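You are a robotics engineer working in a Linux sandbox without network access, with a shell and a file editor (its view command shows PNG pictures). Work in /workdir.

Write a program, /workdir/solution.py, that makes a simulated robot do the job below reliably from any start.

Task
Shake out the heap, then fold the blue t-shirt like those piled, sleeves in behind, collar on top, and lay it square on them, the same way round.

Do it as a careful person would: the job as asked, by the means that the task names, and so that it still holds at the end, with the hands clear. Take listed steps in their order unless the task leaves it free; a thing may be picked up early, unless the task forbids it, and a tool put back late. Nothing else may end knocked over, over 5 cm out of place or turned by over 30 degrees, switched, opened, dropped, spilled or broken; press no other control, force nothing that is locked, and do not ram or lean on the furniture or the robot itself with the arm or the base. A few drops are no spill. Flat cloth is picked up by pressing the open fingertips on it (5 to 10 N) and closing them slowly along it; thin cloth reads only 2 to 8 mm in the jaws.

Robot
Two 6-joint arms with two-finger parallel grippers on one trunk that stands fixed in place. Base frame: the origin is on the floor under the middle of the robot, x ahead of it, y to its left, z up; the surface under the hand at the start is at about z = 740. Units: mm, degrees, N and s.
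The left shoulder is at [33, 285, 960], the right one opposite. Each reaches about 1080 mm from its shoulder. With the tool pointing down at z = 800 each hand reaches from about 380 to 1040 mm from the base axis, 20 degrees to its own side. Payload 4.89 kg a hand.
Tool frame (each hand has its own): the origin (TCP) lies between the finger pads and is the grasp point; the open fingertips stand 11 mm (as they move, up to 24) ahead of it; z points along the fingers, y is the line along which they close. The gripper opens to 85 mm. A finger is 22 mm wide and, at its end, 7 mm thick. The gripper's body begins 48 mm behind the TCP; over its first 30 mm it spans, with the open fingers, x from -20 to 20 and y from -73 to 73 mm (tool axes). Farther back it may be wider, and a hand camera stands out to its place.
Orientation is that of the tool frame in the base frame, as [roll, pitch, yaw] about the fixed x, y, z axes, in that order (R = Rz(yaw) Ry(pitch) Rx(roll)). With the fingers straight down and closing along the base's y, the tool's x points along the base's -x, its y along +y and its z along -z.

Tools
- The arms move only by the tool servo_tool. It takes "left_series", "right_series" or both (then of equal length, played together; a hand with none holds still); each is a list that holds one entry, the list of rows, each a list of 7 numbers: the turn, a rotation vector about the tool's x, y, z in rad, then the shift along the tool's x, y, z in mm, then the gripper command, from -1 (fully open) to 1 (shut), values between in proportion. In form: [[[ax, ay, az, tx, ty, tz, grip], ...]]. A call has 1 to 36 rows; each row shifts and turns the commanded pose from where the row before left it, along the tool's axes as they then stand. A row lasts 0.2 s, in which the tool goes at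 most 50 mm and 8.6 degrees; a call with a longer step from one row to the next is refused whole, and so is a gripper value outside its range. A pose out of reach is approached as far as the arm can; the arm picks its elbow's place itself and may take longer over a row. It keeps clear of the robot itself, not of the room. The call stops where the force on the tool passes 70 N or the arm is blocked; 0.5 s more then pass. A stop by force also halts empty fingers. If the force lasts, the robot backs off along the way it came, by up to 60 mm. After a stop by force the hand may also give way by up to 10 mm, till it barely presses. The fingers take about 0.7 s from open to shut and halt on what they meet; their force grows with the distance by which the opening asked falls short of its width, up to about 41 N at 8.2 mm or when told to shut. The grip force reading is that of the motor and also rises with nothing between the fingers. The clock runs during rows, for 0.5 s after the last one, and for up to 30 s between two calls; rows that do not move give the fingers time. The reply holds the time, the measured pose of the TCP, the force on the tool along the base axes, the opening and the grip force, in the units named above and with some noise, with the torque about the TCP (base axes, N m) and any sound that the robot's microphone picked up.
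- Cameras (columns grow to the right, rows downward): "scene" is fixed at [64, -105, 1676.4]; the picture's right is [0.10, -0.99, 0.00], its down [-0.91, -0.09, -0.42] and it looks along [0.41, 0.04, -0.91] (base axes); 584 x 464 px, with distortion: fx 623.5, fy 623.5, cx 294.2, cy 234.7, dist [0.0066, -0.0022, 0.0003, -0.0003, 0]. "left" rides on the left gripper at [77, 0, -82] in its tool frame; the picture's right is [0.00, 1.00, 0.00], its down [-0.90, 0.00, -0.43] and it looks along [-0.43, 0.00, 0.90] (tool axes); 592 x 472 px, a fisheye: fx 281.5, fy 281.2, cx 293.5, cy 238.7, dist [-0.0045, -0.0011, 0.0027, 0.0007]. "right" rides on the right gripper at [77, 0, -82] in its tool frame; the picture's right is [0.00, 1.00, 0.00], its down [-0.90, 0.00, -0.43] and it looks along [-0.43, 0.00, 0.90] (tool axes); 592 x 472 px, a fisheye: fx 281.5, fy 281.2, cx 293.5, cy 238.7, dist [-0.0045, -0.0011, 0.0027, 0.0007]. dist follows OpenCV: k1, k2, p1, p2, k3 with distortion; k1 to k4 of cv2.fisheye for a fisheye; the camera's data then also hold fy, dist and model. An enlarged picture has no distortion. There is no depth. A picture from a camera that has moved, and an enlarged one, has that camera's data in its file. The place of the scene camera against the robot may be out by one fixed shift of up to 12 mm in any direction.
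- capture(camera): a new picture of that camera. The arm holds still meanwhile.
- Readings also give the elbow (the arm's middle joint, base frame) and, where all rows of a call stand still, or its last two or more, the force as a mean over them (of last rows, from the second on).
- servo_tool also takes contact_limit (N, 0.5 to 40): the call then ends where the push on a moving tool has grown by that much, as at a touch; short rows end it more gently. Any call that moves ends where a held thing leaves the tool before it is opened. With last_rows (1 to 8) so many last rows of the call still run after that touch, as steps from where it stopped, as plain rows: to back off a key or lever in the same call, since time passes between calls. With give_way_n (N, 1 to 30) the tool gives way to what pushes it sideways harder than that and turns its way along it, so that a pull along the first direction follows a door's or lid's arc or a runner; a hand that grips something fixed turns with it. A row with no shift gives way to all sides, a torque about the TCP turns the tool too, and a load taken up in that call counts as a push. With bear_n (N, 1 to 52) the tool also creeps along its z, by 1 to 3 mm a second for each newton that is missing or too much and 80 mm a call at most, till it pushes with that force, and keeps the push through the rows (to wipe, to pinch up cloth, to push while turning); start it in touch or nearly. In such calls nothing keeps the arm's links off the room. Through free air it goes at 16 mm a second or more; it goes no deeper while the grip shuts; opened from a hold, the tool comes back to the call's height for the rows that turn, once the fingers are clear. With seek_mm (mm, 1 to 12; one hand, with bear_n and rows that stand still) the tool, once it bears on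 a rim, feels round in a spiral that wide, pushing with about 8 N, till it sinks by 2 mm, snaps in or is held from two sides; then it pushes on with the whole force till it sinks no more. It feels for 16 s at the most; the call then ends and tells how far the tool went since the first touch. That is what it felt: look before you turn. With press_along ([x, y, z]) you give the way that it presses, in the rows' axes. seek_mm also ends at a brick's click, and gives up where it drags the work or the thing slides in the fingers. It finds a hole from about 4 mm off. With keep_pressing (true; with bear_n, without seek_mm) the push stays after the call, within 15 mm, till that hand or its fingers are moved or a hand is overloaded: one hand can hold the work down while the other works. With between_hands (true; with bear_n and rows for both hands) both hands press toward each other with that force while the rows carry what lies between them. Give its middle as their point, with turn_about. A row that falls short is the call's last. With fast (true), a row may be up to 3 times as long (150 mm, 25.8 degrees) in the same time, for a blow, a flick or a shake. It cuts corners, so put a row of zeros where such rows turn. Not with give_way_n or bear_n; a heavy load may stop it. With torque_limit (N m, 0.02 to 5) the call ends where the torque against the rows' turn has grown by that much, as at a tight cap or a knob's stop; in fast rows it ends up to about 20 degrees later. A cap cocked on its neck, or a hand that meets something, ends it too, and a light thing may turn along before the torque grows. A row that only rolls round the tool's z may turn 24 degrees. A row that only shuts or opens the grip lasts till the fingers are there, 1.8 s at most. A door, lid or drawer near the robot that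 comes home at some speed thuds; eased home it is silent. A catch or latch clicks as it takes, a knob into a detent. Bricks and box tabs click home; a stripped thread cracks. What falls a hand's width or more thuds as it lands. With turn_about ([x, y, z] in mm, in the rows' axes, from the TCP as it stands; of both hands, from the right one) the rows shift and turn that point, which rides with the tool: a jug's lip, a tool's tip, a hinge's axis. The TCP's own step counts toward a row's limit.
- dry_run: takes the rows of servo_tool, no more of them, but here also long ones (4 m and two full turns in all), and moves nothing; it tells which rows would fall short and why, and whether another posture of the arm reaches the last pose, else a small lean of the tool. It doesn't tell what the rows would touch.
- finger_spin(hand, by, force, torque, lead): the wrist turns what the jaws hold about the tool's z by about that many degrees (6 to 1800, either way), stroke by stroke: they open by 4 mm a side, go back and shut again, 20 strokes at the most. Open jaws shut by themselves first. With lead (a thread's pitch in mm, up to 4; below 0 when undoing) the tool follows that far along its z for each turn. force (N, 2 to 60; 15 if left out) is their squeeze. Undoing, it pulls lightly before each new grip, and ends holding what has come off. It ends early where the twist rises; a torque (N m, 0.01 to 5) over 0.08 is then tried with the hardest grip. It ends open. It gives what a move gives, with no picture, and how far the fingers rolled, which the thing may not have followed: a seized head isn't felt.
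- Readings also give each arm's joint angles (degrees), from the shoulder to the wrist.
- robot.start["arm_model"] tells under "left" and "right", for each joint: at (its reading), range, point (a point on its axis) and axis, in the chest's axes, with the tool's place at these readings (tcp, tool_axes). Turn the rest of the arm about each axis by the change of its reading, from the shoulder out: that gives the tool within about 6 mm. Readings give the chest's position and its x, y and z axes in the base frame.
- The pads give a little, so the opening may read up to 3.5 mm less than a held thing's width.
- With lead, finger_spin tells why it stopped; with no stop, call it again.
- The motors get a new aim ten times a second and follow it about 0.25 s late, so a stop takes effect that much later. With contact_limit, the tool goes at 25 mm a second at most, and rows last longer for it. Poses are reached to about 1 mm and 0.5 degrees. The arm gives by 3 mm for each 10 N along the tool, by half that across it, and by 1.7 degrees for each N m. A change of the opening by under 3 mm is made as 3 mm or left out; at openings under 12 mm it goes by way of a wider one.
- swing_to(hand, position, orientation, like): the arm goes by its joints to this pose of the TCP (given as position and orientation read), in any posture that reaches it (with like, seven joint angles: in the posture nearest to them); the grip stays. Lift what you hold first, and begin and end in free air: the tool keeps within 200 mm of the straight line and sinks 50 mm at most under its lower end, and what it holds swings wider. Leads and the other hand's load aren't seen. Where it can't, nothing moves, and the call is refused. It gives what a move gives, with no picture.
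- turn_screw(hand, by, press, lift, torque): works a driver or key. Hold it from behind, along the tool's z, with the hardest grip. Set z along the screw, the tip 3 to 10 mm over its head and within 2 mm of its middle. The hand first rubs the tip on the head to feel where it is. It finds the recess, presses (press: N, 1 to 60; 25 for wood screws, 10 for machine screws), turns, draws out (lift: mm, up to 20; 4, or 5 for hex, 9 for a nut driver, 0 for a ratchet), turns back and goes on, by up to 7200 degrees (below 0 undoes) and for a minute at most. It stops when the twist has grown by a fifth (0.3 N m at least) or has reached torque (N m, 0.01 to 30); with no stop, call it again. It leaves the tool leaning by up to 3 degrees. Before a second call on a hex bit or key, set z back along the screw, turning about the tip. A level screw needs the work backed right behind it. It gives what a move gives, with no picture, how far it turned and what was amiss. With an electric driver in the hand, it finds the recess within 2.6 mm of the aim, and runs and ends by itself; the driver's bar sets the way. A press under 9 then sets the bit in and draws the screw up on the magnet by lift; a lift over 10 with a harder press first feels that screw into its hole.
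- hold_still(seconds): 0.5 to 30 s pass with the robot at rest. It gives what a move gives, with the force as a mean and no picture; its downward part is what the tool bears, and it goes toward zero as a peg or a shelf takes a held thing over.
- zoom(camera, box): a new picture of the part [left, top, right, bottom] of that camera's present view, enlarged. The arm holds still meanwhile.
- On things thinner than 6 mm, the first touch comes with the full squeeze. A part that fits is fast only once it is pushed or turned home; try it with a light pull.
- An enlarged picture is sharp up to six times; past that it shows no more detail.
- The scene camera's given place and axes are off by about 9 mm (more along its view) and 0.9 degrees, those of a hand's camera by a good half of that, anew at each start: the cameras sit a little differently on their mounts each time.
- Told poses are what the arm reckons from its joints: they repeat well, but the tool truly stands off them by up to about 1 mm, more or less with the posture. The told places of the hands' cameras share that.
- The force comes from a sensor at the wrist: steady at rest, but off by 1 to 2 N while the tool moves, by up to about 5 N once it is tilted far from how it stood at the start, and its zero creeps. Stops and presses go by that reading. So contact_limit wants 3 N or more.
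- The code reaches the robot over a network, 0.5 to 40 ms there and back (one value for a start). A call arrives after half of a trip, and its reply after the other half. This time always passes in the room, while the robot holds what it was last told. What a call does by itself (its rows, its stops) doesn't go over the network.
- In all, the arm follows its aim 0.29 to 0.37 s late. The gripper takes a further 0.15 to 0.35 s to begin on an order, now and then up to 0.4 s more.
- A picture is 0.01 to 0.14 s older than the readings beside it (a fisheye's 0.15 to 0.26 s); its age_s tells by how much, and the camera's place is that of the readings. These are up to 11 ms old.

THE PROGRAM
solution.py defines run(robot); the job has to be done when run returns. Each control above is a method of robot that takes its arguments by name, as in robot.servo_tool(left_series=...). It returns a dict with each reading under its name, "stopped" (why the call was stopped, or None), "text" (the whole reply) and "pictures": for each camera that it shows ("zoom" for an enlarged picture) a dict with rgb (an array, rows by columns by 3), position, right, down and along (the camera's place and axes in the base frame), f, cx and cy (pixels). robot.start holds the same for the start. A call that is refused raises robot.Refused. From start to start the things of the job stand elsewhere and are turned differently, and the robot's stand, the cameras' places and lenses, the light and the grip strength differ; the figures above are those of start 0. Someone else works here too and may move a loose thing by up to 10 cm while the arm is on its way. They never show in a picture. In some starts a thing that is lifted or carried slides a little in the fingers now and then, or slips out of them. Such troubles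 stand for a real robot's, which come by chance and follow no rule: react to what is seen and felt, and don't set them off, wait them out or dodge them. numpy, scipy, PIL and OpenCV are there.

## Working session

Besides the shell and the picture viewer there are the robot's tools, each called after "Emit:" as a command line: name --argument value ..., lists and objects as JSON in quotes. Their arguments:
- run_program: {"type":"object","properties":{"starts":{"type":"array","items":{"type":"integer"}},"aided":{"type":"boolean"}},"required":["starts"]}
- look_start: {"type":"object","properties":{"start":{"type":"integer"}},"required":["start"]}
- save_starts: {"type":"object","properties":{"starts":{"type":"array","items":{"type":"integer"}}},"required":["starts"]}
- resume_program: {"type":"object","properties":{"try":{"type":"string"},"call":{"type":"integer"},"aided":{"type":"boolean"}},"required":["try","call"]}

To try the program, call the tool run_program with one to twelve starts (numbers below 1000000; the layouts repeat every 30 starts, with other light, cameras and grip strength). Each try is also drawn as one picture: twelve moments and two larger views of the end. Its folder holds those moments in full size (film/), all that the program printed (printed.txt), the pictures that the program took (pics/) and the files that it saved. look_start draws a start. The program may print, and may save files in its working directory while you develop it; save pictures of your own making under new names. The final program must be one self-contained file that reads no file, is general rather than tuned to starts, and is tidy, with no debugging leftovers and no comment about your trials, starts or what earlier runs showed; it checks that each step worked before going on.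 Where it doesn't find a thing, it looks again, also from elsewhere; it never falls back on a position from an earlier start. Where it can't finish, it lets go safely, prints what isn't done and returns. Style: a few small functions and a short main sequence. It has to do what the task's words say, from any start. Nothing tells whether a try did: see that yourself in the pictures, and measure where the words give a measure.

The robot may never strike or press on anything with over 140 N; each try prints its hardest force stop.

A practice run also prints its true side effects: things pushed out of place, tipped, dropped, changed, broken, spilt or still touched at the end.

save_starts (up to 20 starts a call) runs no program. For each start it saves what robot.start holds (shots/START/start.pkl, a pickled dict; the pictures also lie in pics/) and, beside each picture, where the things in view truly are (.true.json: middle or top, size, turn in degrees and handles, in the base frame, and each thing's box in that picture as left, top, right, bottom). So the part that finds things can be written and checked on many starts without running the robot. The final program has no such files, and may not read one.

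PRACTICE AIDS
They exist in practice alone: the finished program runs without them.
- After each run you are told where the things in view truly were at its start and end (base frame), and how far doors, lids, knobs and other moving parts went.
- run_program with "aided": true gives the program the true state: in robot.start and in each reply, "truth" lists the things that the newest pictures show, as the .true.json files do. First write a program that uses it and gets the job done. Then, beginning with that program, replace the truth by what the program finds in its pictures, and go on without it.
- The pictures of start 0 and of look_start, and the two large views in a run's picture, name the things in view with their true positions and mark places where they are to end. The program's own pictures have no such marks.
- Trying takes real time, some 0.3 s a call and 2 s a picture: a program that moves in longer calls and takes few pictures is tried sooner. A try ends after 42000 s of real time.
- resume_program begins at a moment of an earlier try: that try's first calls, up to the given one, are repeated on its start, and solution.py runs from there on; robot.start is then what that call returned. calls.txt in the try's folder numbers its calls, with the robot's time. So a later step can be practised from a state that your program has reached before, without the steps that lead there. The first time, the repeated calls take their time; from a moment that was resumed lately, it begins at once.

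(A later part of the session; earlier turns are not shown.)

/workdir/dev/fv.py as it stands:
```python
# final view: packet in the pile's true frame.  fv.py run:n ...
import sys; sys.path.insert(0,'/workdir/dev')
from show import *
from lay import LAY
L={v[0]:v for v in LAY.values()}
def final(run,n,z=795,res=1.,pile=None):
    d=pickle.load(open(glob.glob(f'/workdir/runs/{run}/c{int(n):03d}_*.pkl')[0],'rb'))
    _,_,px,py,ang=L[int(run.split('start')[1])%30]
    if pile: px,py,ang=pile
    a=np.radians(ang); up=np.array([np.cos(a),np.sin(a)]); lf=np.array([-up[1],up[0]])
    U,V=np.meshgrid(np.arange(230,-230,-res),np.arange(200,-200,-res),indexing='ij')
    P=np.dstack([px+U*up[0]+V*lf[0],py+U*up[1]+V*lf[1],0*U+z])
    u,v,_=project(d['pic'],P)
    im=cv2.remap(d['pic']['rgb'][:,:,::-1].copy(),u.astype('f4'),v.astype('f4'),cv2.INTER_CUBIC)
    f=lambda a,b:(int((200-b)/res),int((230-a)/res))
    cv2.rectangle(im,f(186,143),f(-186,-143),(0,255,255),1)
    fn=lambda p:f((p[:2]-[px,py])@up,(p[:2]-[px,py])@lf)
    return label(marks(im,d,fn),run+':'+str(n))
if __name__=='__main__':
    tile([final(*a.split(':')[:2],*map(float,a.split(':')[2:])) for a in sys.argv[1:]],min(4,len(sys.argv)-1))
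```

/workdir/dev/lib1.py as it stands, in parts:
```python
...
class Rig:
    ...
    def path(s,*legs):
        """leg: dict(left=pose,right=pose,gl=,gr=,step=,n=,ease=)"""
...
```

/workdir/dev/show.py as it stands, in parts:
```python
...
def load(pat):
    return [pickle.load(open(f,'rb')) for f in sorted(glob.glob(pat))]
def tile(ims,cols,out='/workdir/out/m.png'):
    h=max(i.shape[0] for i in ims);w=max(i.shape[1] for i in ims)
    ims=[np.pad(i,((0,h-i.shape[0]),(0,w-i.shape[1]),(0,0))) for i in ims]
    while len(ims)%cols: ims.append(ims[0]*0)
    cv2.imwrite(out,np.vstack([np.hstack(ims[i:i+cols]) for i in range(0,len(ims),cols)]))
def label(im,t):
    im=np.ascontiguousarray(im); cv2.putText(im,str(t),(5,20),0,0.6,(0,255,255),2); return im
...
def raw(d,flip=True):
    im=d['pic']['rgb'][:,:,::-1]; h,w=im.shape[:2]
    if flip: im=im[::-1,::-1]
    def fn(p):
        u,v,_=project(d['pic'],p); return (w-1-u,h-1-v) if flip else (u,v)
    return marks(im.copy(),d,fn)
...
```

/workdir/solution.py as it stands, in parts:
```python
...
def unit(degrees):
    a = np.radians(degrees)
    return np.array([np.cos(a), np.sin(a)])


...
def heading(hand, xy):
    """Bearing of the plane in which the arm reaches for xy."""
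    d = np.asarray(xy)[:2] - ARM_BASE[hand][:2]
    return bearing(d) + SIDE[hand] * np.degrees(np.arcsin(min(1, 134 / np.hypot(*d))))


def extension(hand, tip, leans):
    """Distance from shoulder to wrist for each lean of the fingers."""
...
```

View /workdir/out/m.png

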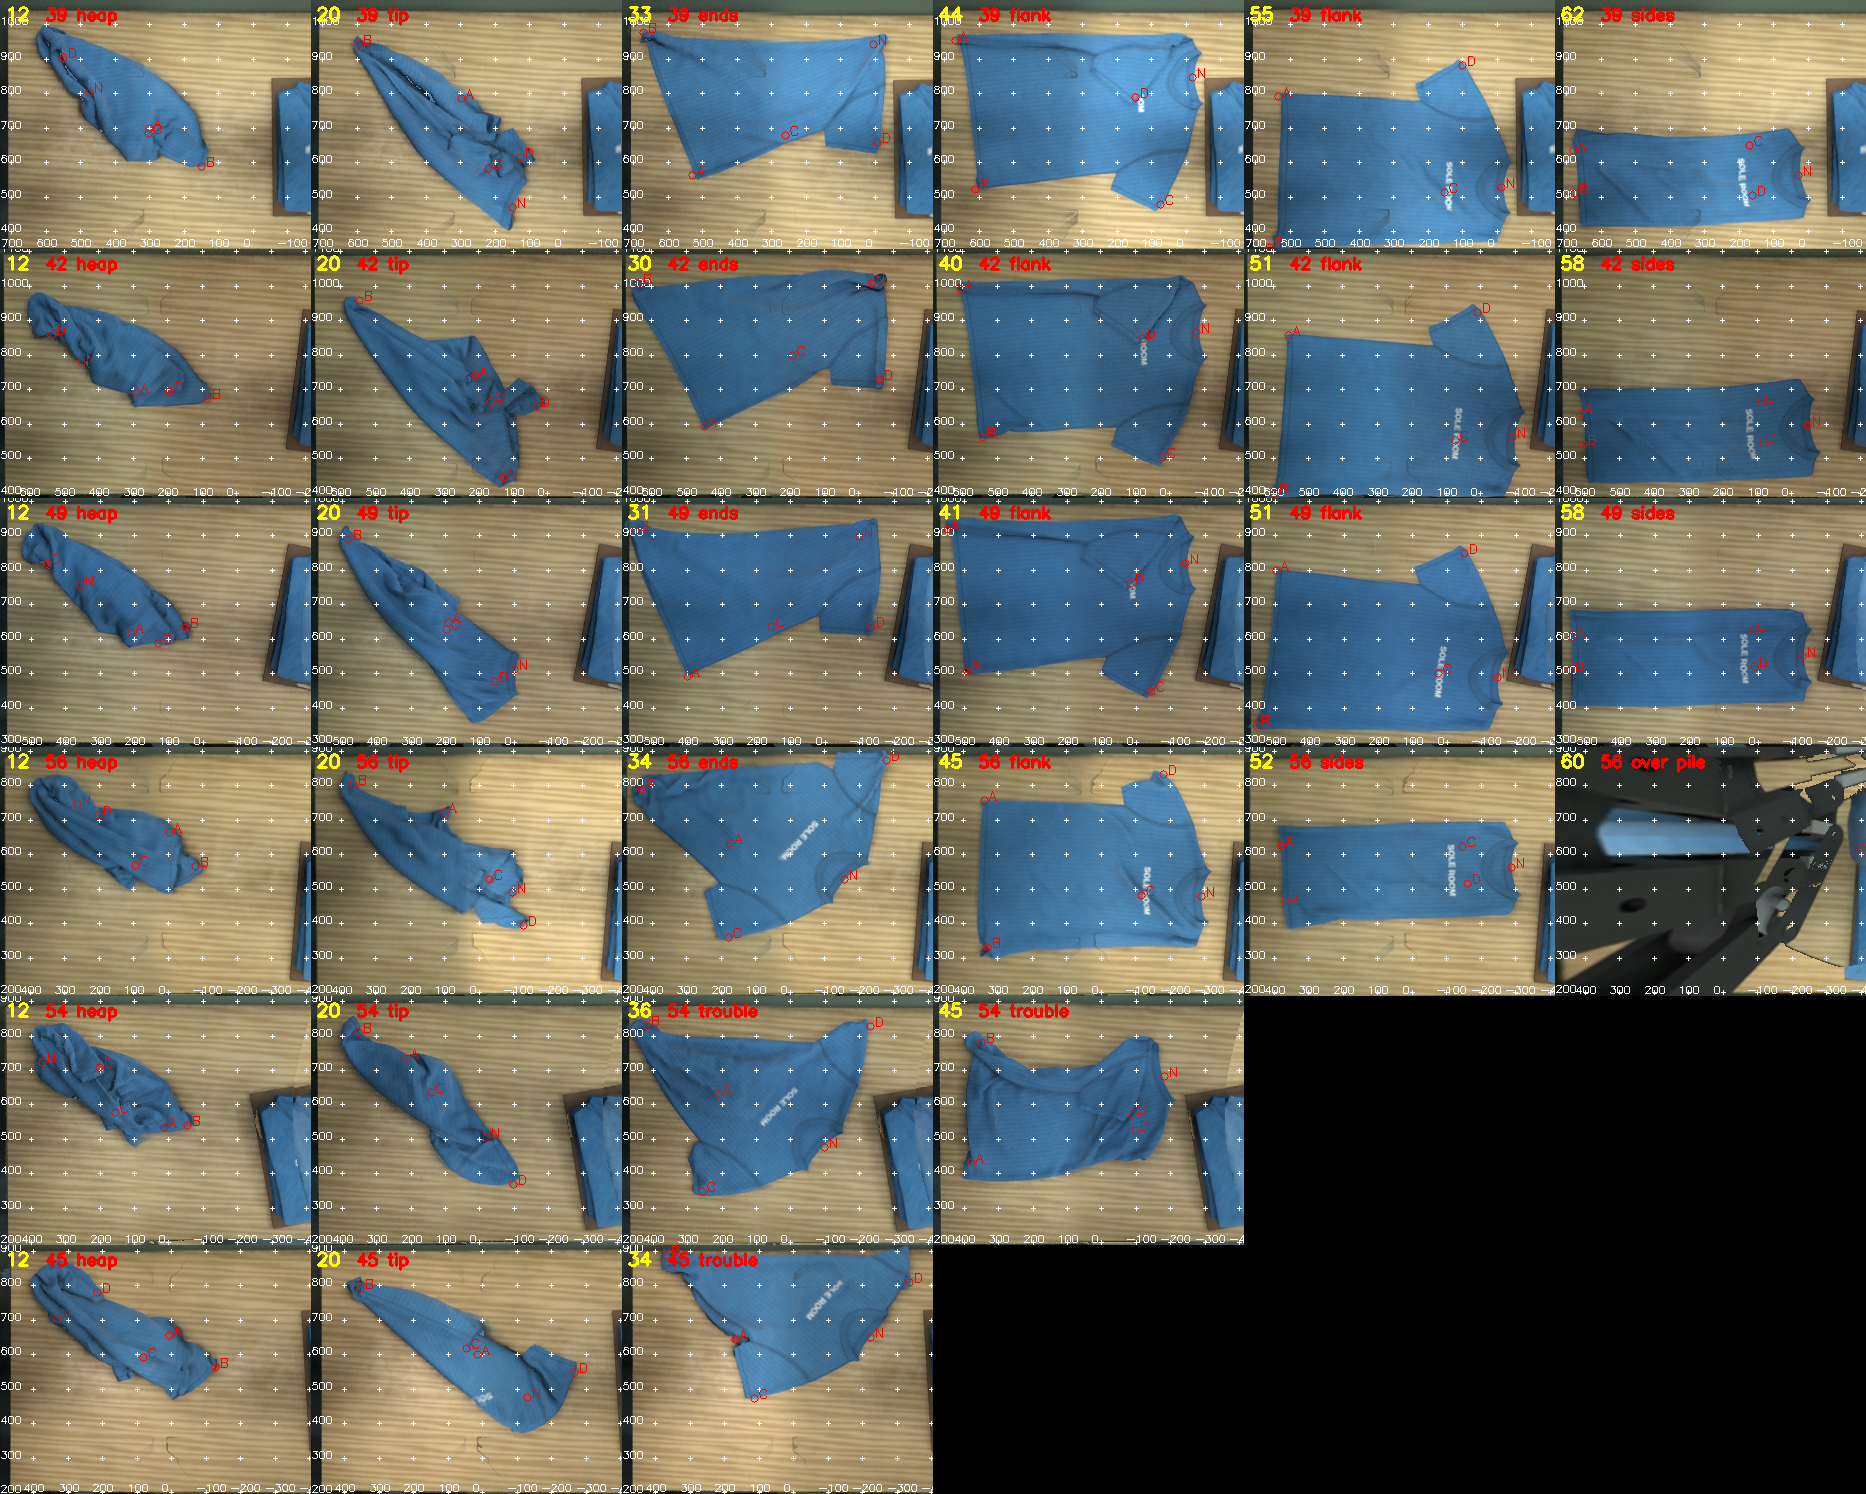

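```bash
cd /workdir; for s in 39 42 49 56; do grep -E '^(strip|pile)' runs/016_start$s/log.txt; done; ls runs/016_start{39,42,49,56}/*right.pkl | tail -40 | tr '\n' ' '; cat dev/lay.py | head -20; python dev/fv.py 016_start39:74:800 016_start42:70:800 016_start49:70:800 016_start56:67:800
```

```text
strip [558.2   5. ] -89.15 len 669.0 w 248.74 262.72 276.28 bulge 18.61 7.63 letters 2332.0 off -12.03
pile [ 640.8 -205.6] 1.76 347.56 274.62 pins {'left': array([666.3, 370.2]), 'right': array([439.4, 366.8])}
strip [584.8 -71. ] -88.09 len 675.0 w 278.99 275.02 271.17 bulge 11.1 5.04 letters 2560.0 off -5.64
pile [ 708.8 -313.6] -5.83 354.11 280.86 pins {'left': array([691.8, 305.9]), 'right': array([453. , 297.9])}
strip [ 555.5 -145. ] -88.9 len 689.0 w 274.04 275.68 277.27 bulge 3.74 3.58 letters 2600.0 off -5.99
pile [ 645.7 -359.5] -9.86 352.33 278.66 pins {'left': array([668.2, 228.6]), 'right': array([428.5, 224. ])}
strip [ 564. -303.] -88.02 len 683.0 w 273.84 277.12 280.31 bulge 14.86 6.22 letters 2752.0 off -2.36
pile [ 420.9 -525.4] -3.75 351.08 278.22 pins {'left': array([671.8,  71. ]), 'right': array([430.7,  62.7])}
runs/016_start39/c033_right.pkl runs/016_start39/c044_right.pkl runs/016_start39/c055_right.pkl runs/016_start39/c062_right.pkl runs/016_start39/c064_right.pkl runs/016_start39/c070_right.pkl runs/016_start39/c074_right.pkl runs/016_start42/c003_right.pkl runs/016_start42/c006_right.pkl runs/016_start42/c012_right.pkl runs/016_start42/c020_right.pkl runs/016_start42/c030_right.pkl runs/016_start42/c040_right.pkl runs/016_start42/c051_right.pkl runs/016_start42/c058_right.pkl runs/016_start42/c060_right.pkl runs/016_start42/c066_right.pkl runs/016_start42/c070_right.pkl runs/016_start49/c003_right.pkl runs/016_start49/c006_right.pkl runs/016_start49/c012_right.pkl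 runs/016_start49/c020_right.pkl runs/016_start49/c031_right.pkl runs/016_start49/c041_right.pkl runs/016_start49/c051_right.pkl runs/016_start49/c058_right.pkl runs/016_start49/c060_right.pkl runs/016_start49/c066_right.pkl runs/016_start49/c070_right.pkl runs/016_start56/c003_right.pkl runs/016_start56/c006_right.pkl runs/016_start56/c012_right.pkl runs/016_start56/c020_right.pkl runs/016_start56/c034_right.pkl runs/016_start56/c045_right.pkl runs/016_start56/c052_right.pkl runs/016_start56/c054_right.pkl runs/016_start56/c060_right.pkl runs/016_start56/c067_right.pkl runs/016_start56/c072_right.pkl LAY= {(366, 9): (0, 190, 497.0, -412.0, 17.0), (716, 63): (1, 445, 793.0, -360.0, 17.0), (654, -13): (2, 445, 785.0, -366.0, 13.0), (466, 52): (3, 255, 622.0, -337.0, -13.0), (722, 132): (4, 490, 753.0, -200.0, 9.0), (662, 38): (5, 390, 685.0, -319.0, 11.0), (679, 63): (6, 440, 713.0, -365.0, 9.0), (436, 23): (7, 190, 502.0, -410.0, -12.0), (456, 23): (8, 300, 636.0, -359.0, 14.0), (538, 156): (9, 350, 652.0, -205.0, 2.0), (604, 39): (10, 390, 724.0, -276.0, 19.0), (418, 34): (11, 190, 548.0, -408.0, 19.0), (628, 112): (12, 380, 719.0, -312.0, -6.0), (545, 34): (13, 280, 631.0, -276.0, -1.0), (676, 209): (14, 445, 817.0, -107.0, -1.0), (395, -168): (15, 195, 532.0, -537.0, 5.0), (714, 80): (16, 445, 742.0, -363.0, 11.0), (403, -110): (17, 195, 559.0, -408.0, 2.0), (462, -51): (18, 200, 521.0, -439.0, -3.0), (534, -61): (19, 305, 656.0, -354.0, -9.0), (524, -74): (20, 295, 633.0, -411.0, 7.0), (488, 72): (21, 250, 500.0, -349.0, -6.0), (480, -94): (22, 250, 601.0, -406.0, 19.0), (536, -70): (23, 290, 658.0, -343.0, -9.0), (402, -159): (24, 200, 459.0, -433.0, 11.0), (556, 79): (25, 350, 680.0, -337.0, 13.0), (356, -78): (26, 200, 430.0, -522.0, -3.0), (441, -71): (27, 245, 540.0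, -422.0, -5.0), (457, -47): (28, 170, 549.0, -411.0, -16.0), (478, 27): (29, 300, 562.0, -308.0, 5.0)}
```

View /workdir/out/m.png

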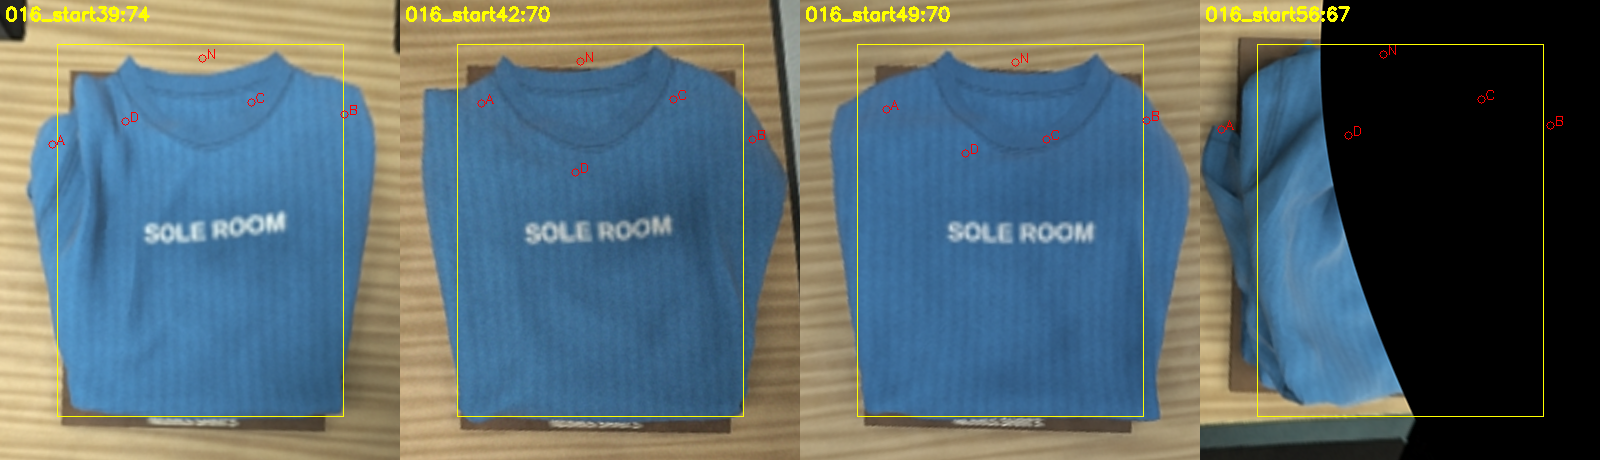

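```bash
cd /workdir; python - <<'EOF'
import sys; sys.path.insert(0,'dev')
from show import *
ims=[]
for f in ['016_start49/c065_left','016_start49/c066_right','016_start42/c065_left','016_start42/c066_right','016_start42/c069_left','016_start39/c073_left']:
    d=pickle.load(open(f'runs/{f}.pkl','rb')); ims.append(label(raw(d,False),f))
tile(ims,3)
EOF
grep -A12 '^strip' runs/016_start49/log.txt | cut -c1-200;  grep -A3 'snap over' runs/016_start{39,42,49,56}/log.txt | grep 'cap right'; grep -A4 '^pile' runs/016_start{39,42,56}/log.txt | cut -c1-200
```

```text
strip [ 555.5 -145. ] -88.9 len 689.0 w 274.04 275.68 277.27 bulge 3.74 3.58 letters 2600.0 off -5.99
#59 rows 5 t=134.9 (+2.0) real 5 |r [ 632 -354 1144] F[-0.1  0.1 -0.1] w85.1 
#60 cap right [[608, 540, 742], [509, 544, 742], [627, 15, 741], [522, 11, 745]] [551.0, -127.0, 742.0] 0.53
pile [ 645.7 -359.5] -9.86 352.33 278.66 pins {'left': array([668.2, 228.6]), 'right': array([428.5, 224. ])}
#61 rows 11 t=137.9 (+3.0) real 16 |l [668 229 780] F[ 0.3 -0.6  0.5] w50.3 |r [428 224 781] F[-0.4  0.3  0.2] w50.3 
#62 rows 3 t=139.2 (+1.3) real 45 |l [668 229 765] F[-2.5 -0.2  7.5] w50.7 |r [428 224 765] F[-1.8 -1.1  7.8] w50.7 
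press left 737.8 7.0 right 737.8 7.6
#63 rows 10 t=141.9 (+2.7) real 196 |l [669 240 768] F[-0.4 -4.5 13.2] w7.8 |r [429 236 768] F[ 0.2 -4.1 12.4] w7.8 
#64 rows 20 t=146.6 (+4.7) real 449 |l [ 839 -257 1155] F[ 1.7  0.8 -3.5] w6.3 |r [ 818 -514 1171] F[-0.6  0.1 -0.5] w6.7 
snap over pile
#65 cap left
#66 cap right [[858, -284, 847], [790, -510, 835], [808, -420, 876], [815, -351, 896]] [807.0, -382.0, 820.0] 0.09
#67 rows 13 t=150.0 (+3.4) real 255 |l [ 517 -212  832] F[ 0.4 -0.5  1.3] w4.8 |r [ 476 -456  831] F[-0.2 -0.6  1.1] w7.0 
runs/016_start39/log.txt-#70 cap right [[794, -35, 834], [824, -335, 829], [842, -239, 849], [827, -125, 866]] [840.0, -193.0, 807.0] 0.1
runs/016_start42/log.txt-#66 cap right [[910, -229, 843], [850, -479, 838], [886, -399, 848], [898, -307, 915]] [887.0, -289.0, 826.0] 0.09
runs/016_start49/log.txt-#66 cap right [[858, -284, 847], [790, -510, 835], [808, -420, 876], [815, -351, 896]] [807.0, -382.0, 820.0] 0.09
runs/016_start56/log.txt-#60 cap right [[617, -403, 852], [587, -689, 846], [605, -606, 855], [597, -475, 876]] [608.0, -512.0, 813.0] 0.1
runs/016_start39/log.txt:pile [ 640.8 -205.6] 1.76 347.56 274.62 pins {'left': array([666.3, 370.2]), 'right': array([439.4, 366.8])}
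runs/016_start39/log.txt-#65 rows 11 t=142.8 (+3.2) real 40 |l [666 370 781] F[0.1 0.  0.4] w50.4 |r [439 366 780] F[ 0.2 -0.2  0.3] w50.4 
runs/016_start39/log.txt-#66 rows 3 t=144.1 (+1.3) real 113 |l [667 370 765] F[-0.9 -0.2  6.4] w50.4 |r [440 367 765] F[-1.  -1.3  5.9] w50.8 
runs/016_start39/log.txt-press left 738.1 6.0 right 738.1 5.6
runs/016_start39/log.txt-#67 rows 10 t=147.6 (+3.5) real 447 |l [668 383 768] F[-0.1 -3.5 11.1] w4.0 |r [438 380 768] F[ 0.4 -3.4 10.8] w6.4 
--
runs/016_start42/log.txt:pile [ 708.8 -313.6] -5.83 354.11 280.86 pins {'left': array([691.8, 305.9]), 'right': array([453. , 297.9])}
runs/016_start42/log.txt-#61 rows 11 t=132.6 (+3.2) real 46 |l [691 306 781] F[-0.1  0.1  0.1] w50.4 |r [452 300 783] F[-0.4  0.5 -0.3] w50.0 
runs/016_start42/log.txt-#62 rows 3 t=134.4 (+1.8) real 124 |l [693 306 766] F[0.2 0.4 8.6] w44.8 |r [453 298 765] F[-0.4  0.5  6.8] w50.4 
runs/016_start42/log.txt-press left 737.8 8.5 right 737.8 7.1
runs/016_start42/log.txt-#63 rows 10 t=137.1 (+2.7) real 177 |l [692 318 768] F[ 0.4 -5.2 15.5] w7.2 |r [453 310 768] F[-0.5 -2.7 11.9] w6.4 
--
runs/016_start56/log.txt:pile [ 420.9 -525.4] -3.75 351.08 278.22 pins {'left': array([671.8,  71. ]), 'right': array([430.7,  62.7])}
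runs/016_start56/log.txt-#55 rows 10 t=111.0 (+2.9) real 34 |l [674  71 781] F[0.2 0.4 0.6] w50.3 |r [430  61 779] F[ 0.3 -0.6  0.2] w50.0 
runs/016_start56/log.txt-#56 rows 3 t=112.8 (+1.8) real 99 |l [672  71 765] F[0.3 1.3 8.4] w50.7 |r [430  62 764] F[-0.6 -1.3  7.4] w50.3 
runs/016_start56/log.txt-press left 737.8 7.8 right 737.8 7.2
runs/016_start56/log.txt-#57 rows 10 t=115.5 (+2.7) real 254 |l [672  83 769] F[ 1.  -1.7 15.7] w6.5 |r [431  76 767] F[ 1.2 -4.1 11.9] w8.2 
```

View /workdir/out/m.png

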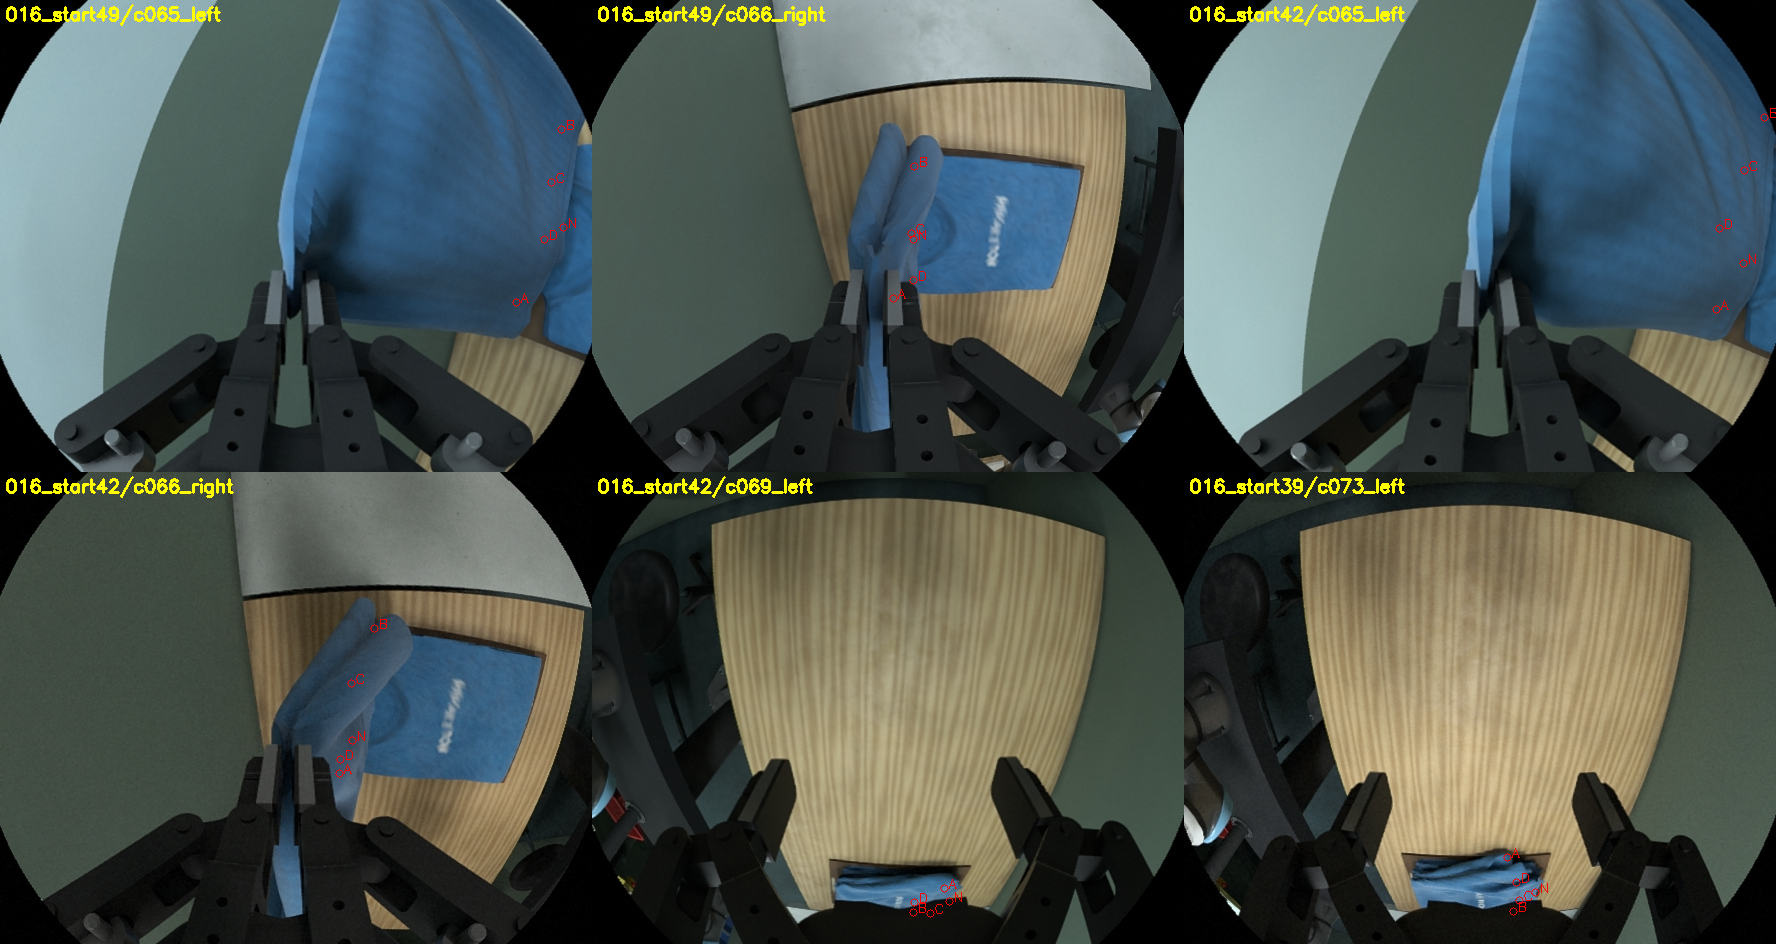

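```bash
cd /workdir; python dev/fv.py 013_start5:24:800 014_start5:24:800 012_start5:43:800; grep -h -i -E 'pins|strip|^pile|pinch' runs/013_start5/log.txt runs/014_start5/log.txt | cut -c1-200; grep -A22 'def lay_on_pile' runs/014_start5/solution.py; python - <<'EOF'
import sys; sys.path.insert(0,'/workdir')
import solution as S, numpy as np
for z in (810,1150):
    out=[]
    for lean in range(0,100,10):
        for r in range(1100,700,-2):
            tip=np.array([60+r,420,z]); h=S.heading('left',tip)
            if S.extension('left',tip,np.array([lean*S.unit(h)]))[0]<=785: break
        out.append((lean,r))
    print(z,out)
EOF
```

```text
strip [ 599.  -126.9] -89.94 len 676.98 w 254.61 252.04 249.55 bulge 24.87 11.91 letters 2712.0 off -1.83
strip [ 620.4 -100.6] -91.06 len 683.61 w 273.97 287.54 300.7 bulge 8.46 5.31 letters 2760.0 off 4.06
def lay_on_pile(arms, bench, strip):
    """Lift the strip by its middle, so that it folds in half, and lay it on the pile, collar on top."""
    pile = bench.pile
    length = max(pile.length + 14, (strip.length + 20) / 2)
    out, yaw = max(strip.width(length) - ARMPIT[0] + 19, 62), bearing(strip.up) + 90
    pinch(arms, {h: (strip.place(SIDE[h] * out, length), yaw) for h in HANDS}, TABLE + 4)
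    hold, hang, up = Hold(arms), length - BITE / 2, unit(pile.angle)
    hold.yaw = {LEFT: 0, RIGHT: 0}
    end = pile.centre - up * (pile.length / 2 - BITE / 2)
    start, z = end + up * hang, pile.top + hang + 25
    hold.go(hold.to(z=hold.z + 40, step=40), hold.to(z=z - 40, step=70))
    hold.go(*hold.lift(start, z, pile.angle + 90)[1:], hold.to(), hold.to(), hold.to())
    snap(arms, "over pile", ("scene", LEFT, RIGHT))  #DBG
    hold.go(hold.to(end + up * (hang - 30), z - 25, step=30), hold.to(end + up * 25, pile.top + 60, step=45),
            hold.to(end, pile.top + 22, step=30))
    slide = -up * 25
    ends = {h: arms.pose[h] + [*slide, 8, 0, 0, 0] for h in HANDS}
    arms.go({"grip": dict.fromkeys(HANDS, 30.0)}, dict(ends, step=30),
            {h: pose(h, p, p[2] + 80, p[3]) for h, p in ends.items()},
            {LEFT: pose(LEFT, (600, pile.left + 250), TABLE + 380, 0), RIGHT: pile_pose(pile), "grip": dict.fromkeys(HANDS, OPEN)})


def pile_pose(pile):
810 [(0, 886), (10, 932), (20, 976), (30, 1012), (40, 1040), (50, 1058), (60, 1066), (70, 1062), (80, 1046), (90, 1018)]
1150 [(0, 750), (10, 808), (20, 866), (30, 920), (40, 968), (50, 1008), (60, 1036), (70, 1054), (80, 1060), (90, 1054)]
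```

View /workdir/out/m.png

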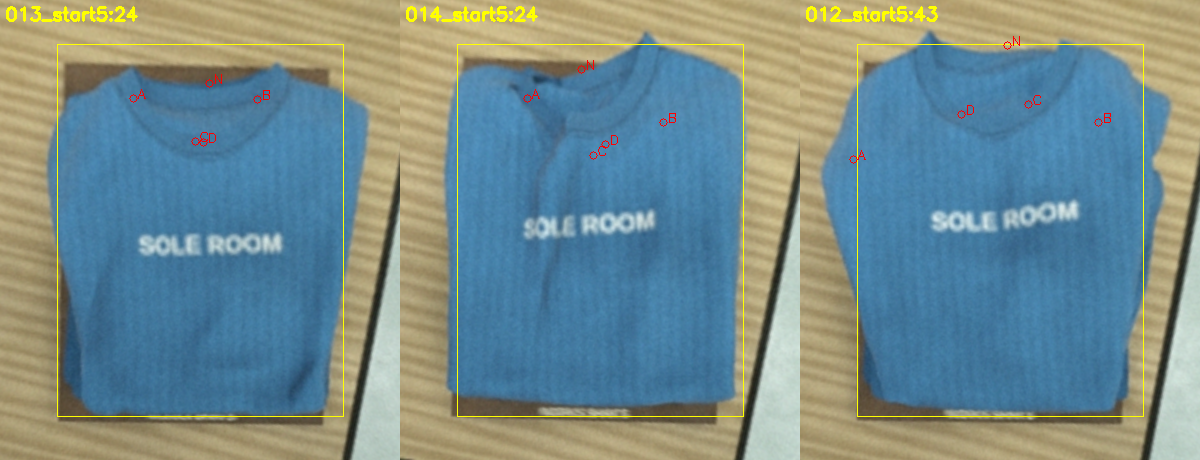

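```bash
cd /workdir; for s in 30 31 33 34 39 42 44 45 49 52 54 56; do echo "== $s"; grep -A2 -E "^=== look.*('ends'|'trouble'|'flank')\]" runs/016_start$s/log.txt | grep -v -e '^--' -e '^#' | sed -E "s/=== look .*('[a-z]+')\]/\1/" | cut -c1-110 | paste - - - | awk '{$2="";$4="";$5="";$6="";print}' | cut -c1-230; done; grep -h -c 'rows 10 ' runs/016_*/log.txt | tr '\n' ' '; python - <<'EOF'
import pickle
s=pickle.load(open('/workdir/shots/5/start.pkl','rb'))
print([j['range'] for j in s['arm_model']['left']['joints']] if 'joints' in s['arm_model']['left'] else s['arm_model']['left'])
EOF
```

```text
== 30
'trouble'  726.07    flank -1 score 0.94 share 1.0 [496.6 -22.5] 220.71 corner 0.62 False letters 2504.0 flank 1 score 0.45 share 0.63 [492.2 -17.8] 223.85 corner 0.0 False letters 2504.0
'trouble'  732.22    flank -1 score 0.95 share 1.0 [501.6 -22.5] 221.1 corner 0.67 False letters 2704.0 flank 1 score 0.45 share 0.58 [873.8 112.5] 353.79 corner 0.25 False letters 1344.0
== 31
'ends'  716.23    flank -1 score 0.62 share 0.65 [1098.2 -82. ] 292.98 corner 1.0 False letters 0.0 flank 1 score 0.56 share 0.7 [ 809.4 -116.8] 269.93 corner 0.75 True letters 0.0
'ends'  772.86    flank -1 score 0.59 share 0.65 [1105.6 -92.2] 296.49 corner 1.0 True letters 0.0 flank 1 score 0.56 share 0.7 [ 805.9 -138.7] 271.58 corner 0.71 False letters 0.0
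'ends'  773.59    flank 1 score 0.53 share 0.67 [ 793.4 -144.8] 272.02 corner 0.62 False letters 0.0 flank -1 score 0.53 share 0.65 [1103.9 -84.6] 300.16 corner 1.0 False letters 0.0
'ends'  768.17    flank 1 score 0.57 share 0.7 [ 775.7 -113.7] 272.02 corner 0.67 False letters 0.0 flank -1 score 0.45 share 0.56 [729.5 518.7] 95.44 corner 0.71 False letters 0.0
== 33
'ends'  727.28    flank 1 score 0.53 share 0.65 [ 643.3 -133.4] 274.1 corner 0.62 False letters 4.0 flank -1 score 0.42 share 0.56 [962.2 -70.6] 303.25 corner 1.0 False letters 484.0
'ends'  748.73    flank 1 score 0.42 share 0.37 [840.5 491.9] 82.27 corner 1.0 False letters 0.0 flank -1 score 0.38 share 0.63 [956.7 -74.6] 304.31 corner 1.0 False letters 0.0
'trouble'  749.47    flank 1 score 0.43 share 0.37 [839.6 494.3] 82.78 corner 1.0 False letters 0.0 flank -1 score 0.43 share 0.63 [510.4 424.9] 102.6 corner 0.88 False letters 0.0
'ends'  785.18    flank -1 score 0.66 share 0.79 [335.4 166.8] 187.52 corner 0.54 False letters 0.0 flank 1 score 0.62 share 0.74 [589.2 462.7] 90.09 corner 0.21 False letters 0.0
'ends'  700.09    flank -1 score 0.81 share 1.0 [526.7 13.9] 219.1 corner 0.58 False letters 1556.0 flank 1 score 0.41 share 0.56 [574.6 -55.5] 264.09 corner 0.58 False letters 1404.0
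== 34
'ends'  746.69    flank -1 score 0.54 share 0.6 [1081.5 60.4] 298.16 corner 1.0 True letters 0.0 flank 1 score 0.34 share 0.3 [949.2 677.6] 77.43 corner 1.0 False letters 0.0
'ends'  792.01    flank 1 score 0.46 share 0.44 [881.7 652.1] 85.37 corner 1.0 False letters 0.0 flank -1 score 0.46 share 0.49 [1060.9 67.4] 305.06 corner 1.0 False letters 0.0
'ends'  764.26    flank -1 score 0.56 share 0.7 [1051.8 14.3] 293.64 corner 1.0 True letters 0.0 flank 1 score 0.43 share 0.35 [962.5 677.2] 85.52 corner 1.0 True letters 0.0
'ends'  753.29    flank -1 score 0.57 share 0.72 [1005.5 40.7] 301.29 corner 1.0 False letters 800.0 flank 1 score 0.45 share 0.35 [842.1 647.6] 93.59 corner 0.96 False letters 0.0
== 39
'ends'  762.07    flank -1 score 0.68 share 0.7 [1037.9 6.1] 296.04 corner 1.0 True letters 0.0 flank 1 score 0.56 share 0.7 [717.1 -37.5] 269.22 corner 0.67 False letters 0.0
'flank'  769.76    flank -1 score 0.84 share 0.84 [836. -43.2] 276.37 corner 1.0 True letters 892.0 flank 1 score 0.66 share 0.84 [695.2 -36.5] 262.88 corner 1.0 False letters 892.0
'flank'  759.73    flank 1 score 0.98 share 1.0 [529.1 -37.9] 266.15 corner 1.0 True letters 2412.0 flank -1 score 0.43 share 0.35 [422.2 603.9] 115.22 corner 1.0 True letters 0.0
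== 42
'ends'  782.62    flank -1 score 0.74 share 0.7 [1102.7 -37.5] 299.24 corner 1.0 True letters 0.0 flank 1 score 0.45 share 0.4 [910.8 577. ] 91.99 corner 1.0 True letters 0.0
'flank'  787.6    flank -1 score 0.79 share 0.79 [ 857.7 -105.3] 275.5 corner 1.0 True letters 1384.0 flank 1 score 0.55 share 0.7 [708.8 -88. ] 257.27 corner 0.96 False letters 1384.0
'flank'  804.25    flank 1 score 0.97 share 1.0 [ 560.1 -117.7] 263.24 corner 1.0 True letters 2724.0 flank -1 score 0.57 share 0.72 [612. 595.3] 88.65 corner 0.5 False letters 0.0
== 44
'ends'  750.5    flank 1 score 0.47 share 0.77 [688.5 94.7] 269.45 corner 0.5 False letters 0.0 flank -1 score 0.32 share 0.42 [980.2 127.7] 291.33 corner 0.04 False letters 0.0
'ends'  692.74    flank 1 score 0.93 share 0.98 [600.5 652. ] 136.74 corner 0.62 False letters 2028.0 flank -1 score 0.33 share 0.35 [868.3 702.1] 33.33 corner 0.92 False letters 1172.0
'ends'  708.07    flank -1 score -0.08 share 0.4 [984.8 89.9] 281.01 corner 0.0 False letters 0.0 flank 1 score -0.65 share 0.33 [787. 486.5] 131.71 corner 0.0 False letters 0.0
'ends'  738.34    flank 1 score 0.69 share 0.72 [986.7 772.9] 66.94 corner 1.0 True letters 1040.0 flank -1 score 0.55 share 0.65 [674.8 804.6] 90.61 corner 0.67 False letters 0.0
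== 45
'trouble'  724.66    flank -1 score 0.82 share 0.91 [ 647.5 -232.1] 234.01 corner 0.46 False letters 2376.0 flank 1 score 0.36 share 0.4 [489.9 -9.6] 196.65 corner 0.0 False letters 480.0
'trouble'  724.39    flank -1 score 0.84 share 0.93 [ 647.1 -232.2] 233.88 corner 0.54 False letters 2364.0 flank 1 score 0.31 share 0.35 [490.2 205.9] 166.88 corner 0.0 False letters 0.0
== 49
'ends'  777.36    flank -1 score 0.67 share 0.7 [1012.9 -117.4] 297.58 corner 1.0 True letters 0.0 flank 1 score 0.44 share 0.35 [855. 525.1] 86.95 corner 1.0 True letters 0.0
'flank'  778.78    flank -1 score 0.88 share 0.91 [ 815.7 -165.8] 276.72 corner 1.0 True letters 840.0 flank 1 score 0.61 share 0.77 [ 668.1 -160.1] 263.63 corner 0.92 False letters 840.0
'flank'  795.92    flank 1 score 0.94 share 0.98 [ 488.6 -167.2] 262.54 corner 1.0 True letters 2676.0 flank -1 score 0.53 share 0.67 [553.3 538.2] 87.19 corner 0.5 False letters 0.0
== 52
'trouble'  763.24    flank 1 score 0.43 share 0.4 [873.6 443.5] 79.07 corner 0.96 False letters 0.0 flank -1 score 0.34 share 0.53 [1009.5 -133.9] 302.05 corner 1.0 False letters 0.0
'trouble'  788.33    flank -1 score 0.6 share 0.74 [612.8 -90.3] 271.42 corner 0.25 False letters 0.0 flank 1 score 0.59 share 0.74 [626.9 432.5] 86.7 corner 0.21 False letters 0.0
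'ends'  728.63    flank 1 score 0.4 share 0.63 [ 618.6 -151.6] 271.02 corner 0.5 False letters 0.0 flank -1 score 0.26 share 0.28 [ 966.9 -139. ] 301.39 corner 0.21 False letters 0.0
'ends'  710.21    flank -1 score 0.82 share 0.95 [520.9 -49.1] 221.6 corner 0.54 False letters 1888.0 flank 1 score 0.2 share 0.49 [386.3 249. ] 184.87 corner 0.0 False letters 0.0
'flank'  765.15    flank 1 score 0.91 share 0.91 [ 475.8 -179.4] 264.75 corner 1.0 False letters 2660.0 flank -1 score 0.54 share 0.7 [ 634.5 -172.1] 280.07 corner 0.83 False letters 1272.0
== 54
'trouble'  708.56    flank -1 score 0.88 share 0.93 [ 465.4 -103.2] 223.99 corner 0.5 False letters 2444.0 flank 1 score 0.48 share 0.6 [ 533.2 -172.3] 265.51 corner 0.58 False letters 1628.0
'trouble'  685.09    flank -1 score 0.81 share 0.98 [ 702.5 -189.4] 281.7 corner 1.0 False letters 0.0 flank 1 score 0.27 share 0.3 [767.2 346.7] 58.26 corner 0.0 False letters 0.0
== 56
'ends'  750.65    flank -1 score 0.94 share 1.0 [ 515.3 -169.3] 229.77 corner 0.71 False letters 2644.0 flank 1 score 0.53 share 0.67 [ 619.5 -250. ] 269.37 corner 0.71 False letters 1380.0
'flank'  747.75    flank 1 score 0.97 share 1.0 [ 479.2 -308.5] 264.42 corner 1.0 True letters 2424.0 flank -1 score 0.63 share 0.79 [ 634.2 -300.2] 280.65 corner 1.0 True letters 1296.0
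2 13 9 11 7 6 11 2 6 11 4 7 {'at': [-2.92, 8.63, 0.0, 85.24, 93.87, 89.95, -2.99], 'range': [[-170.0, 170.0], [-95.0, 112.0], [0.0, 0.0], [2.0, 164.0], [-66.0, 273.0], [-170.0, 170.0], [-175.0, 175.0]], 'point': [[60.0, 420.0, 0.0], [67.0, 282.2, 0.0], [67.0, 282.2, 0.0], [124.1, 416.3, 420.2], [514.7, 436.2, 393.7], [521.1, 309.3, 393.7], [621.0, 314.3, 293.7]], 'axis': [[0.0, 0.0, -1.0], [-0.0509, 0.9987, 0.0], [0.0, 0.0, 0.0], [-0.0509, 0.9987, 0.0], [0.0509, -0.9987, 0.0], [0.9987, 0.0509, 0.0001], [-0.0001, 0.0009, 1.0]], 'slides': [False, False, False, False, False, False, False], 'tcp': [621.0, 314.2, 151.7], 'tool_axes': [[-1.0, 0.0013, -0.0001], [0.0013, 1.0, -0.0009], [0.0001, -0.0009, -1.0]]}
```

```bash
cd /workdir; ls; ls dev runs; cat dev/mk.sh; wc -l dev/p*.py dev/e7.py dev/debug.py
```

```text
dev
out
pics
runs
shots
solution.py
start0
dev:
debug.py
e1.py
e2.py
e3.py
e4.py
e5.py
e6.py
e7.py
fv.py
geo.py
kin.py
lay.py
layouts.py
lib0.py
lib1.py
m2.py
m3.py
m4.py
m5.py
m6.py
m7.py
mall.sh
mk.sh
mock.py
mont.py
mont2.py
old_p4.py
old_p4b.py
p1_arms.py
p2_see.py
p3_shirt.py
p4_do.py
show.py
st.py
t1.py
t2.py
t3.py
t4.py
t5.py
tv.py
v.py

runs:
004_start3
005_start0
005_start1
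005_start2
005_start4
005_start5
005_start6
006_start13
006_start19
006_start20
006_start21
006_start23
006_start25
006_start27
006_start29
006_start3
006_start5
006_start8
006_start9
007_start0
007_start1
007_start2
007_start3
007_start4
007_start5
007_start6
007_start7
007_start8
007_start9
008_start10
008_start11
008_start12
008_start13
008_start14
008_start15
008_start16
008_start17
008_start18
008_start19
009_start20
009_start21
009_start22
009_start23
009_start24
009_start25
009_start26
009_start27
009_start28
009_start29
010_start5
011_start5
012_start5
013_start5
014_start5
015_start5
016_start30
016_start31
016_start33
016_start34
016_start39
016_start42
016_start44
016_start45
016_start49
016_start52
016_start54
016_start56
cd /workdir/dev; cat p1_arms.py p2_see.py p3_shirt.py p4_do.py debug.py $1 > ../solution.py
  183 dev/p1_arms.py
  174 dev/p2_see.py
  147 dev/p3_shirt.py
  298 dev/p4_do.py
   56 dev/e7.py
   34 dev/debug.py
  892 total
```

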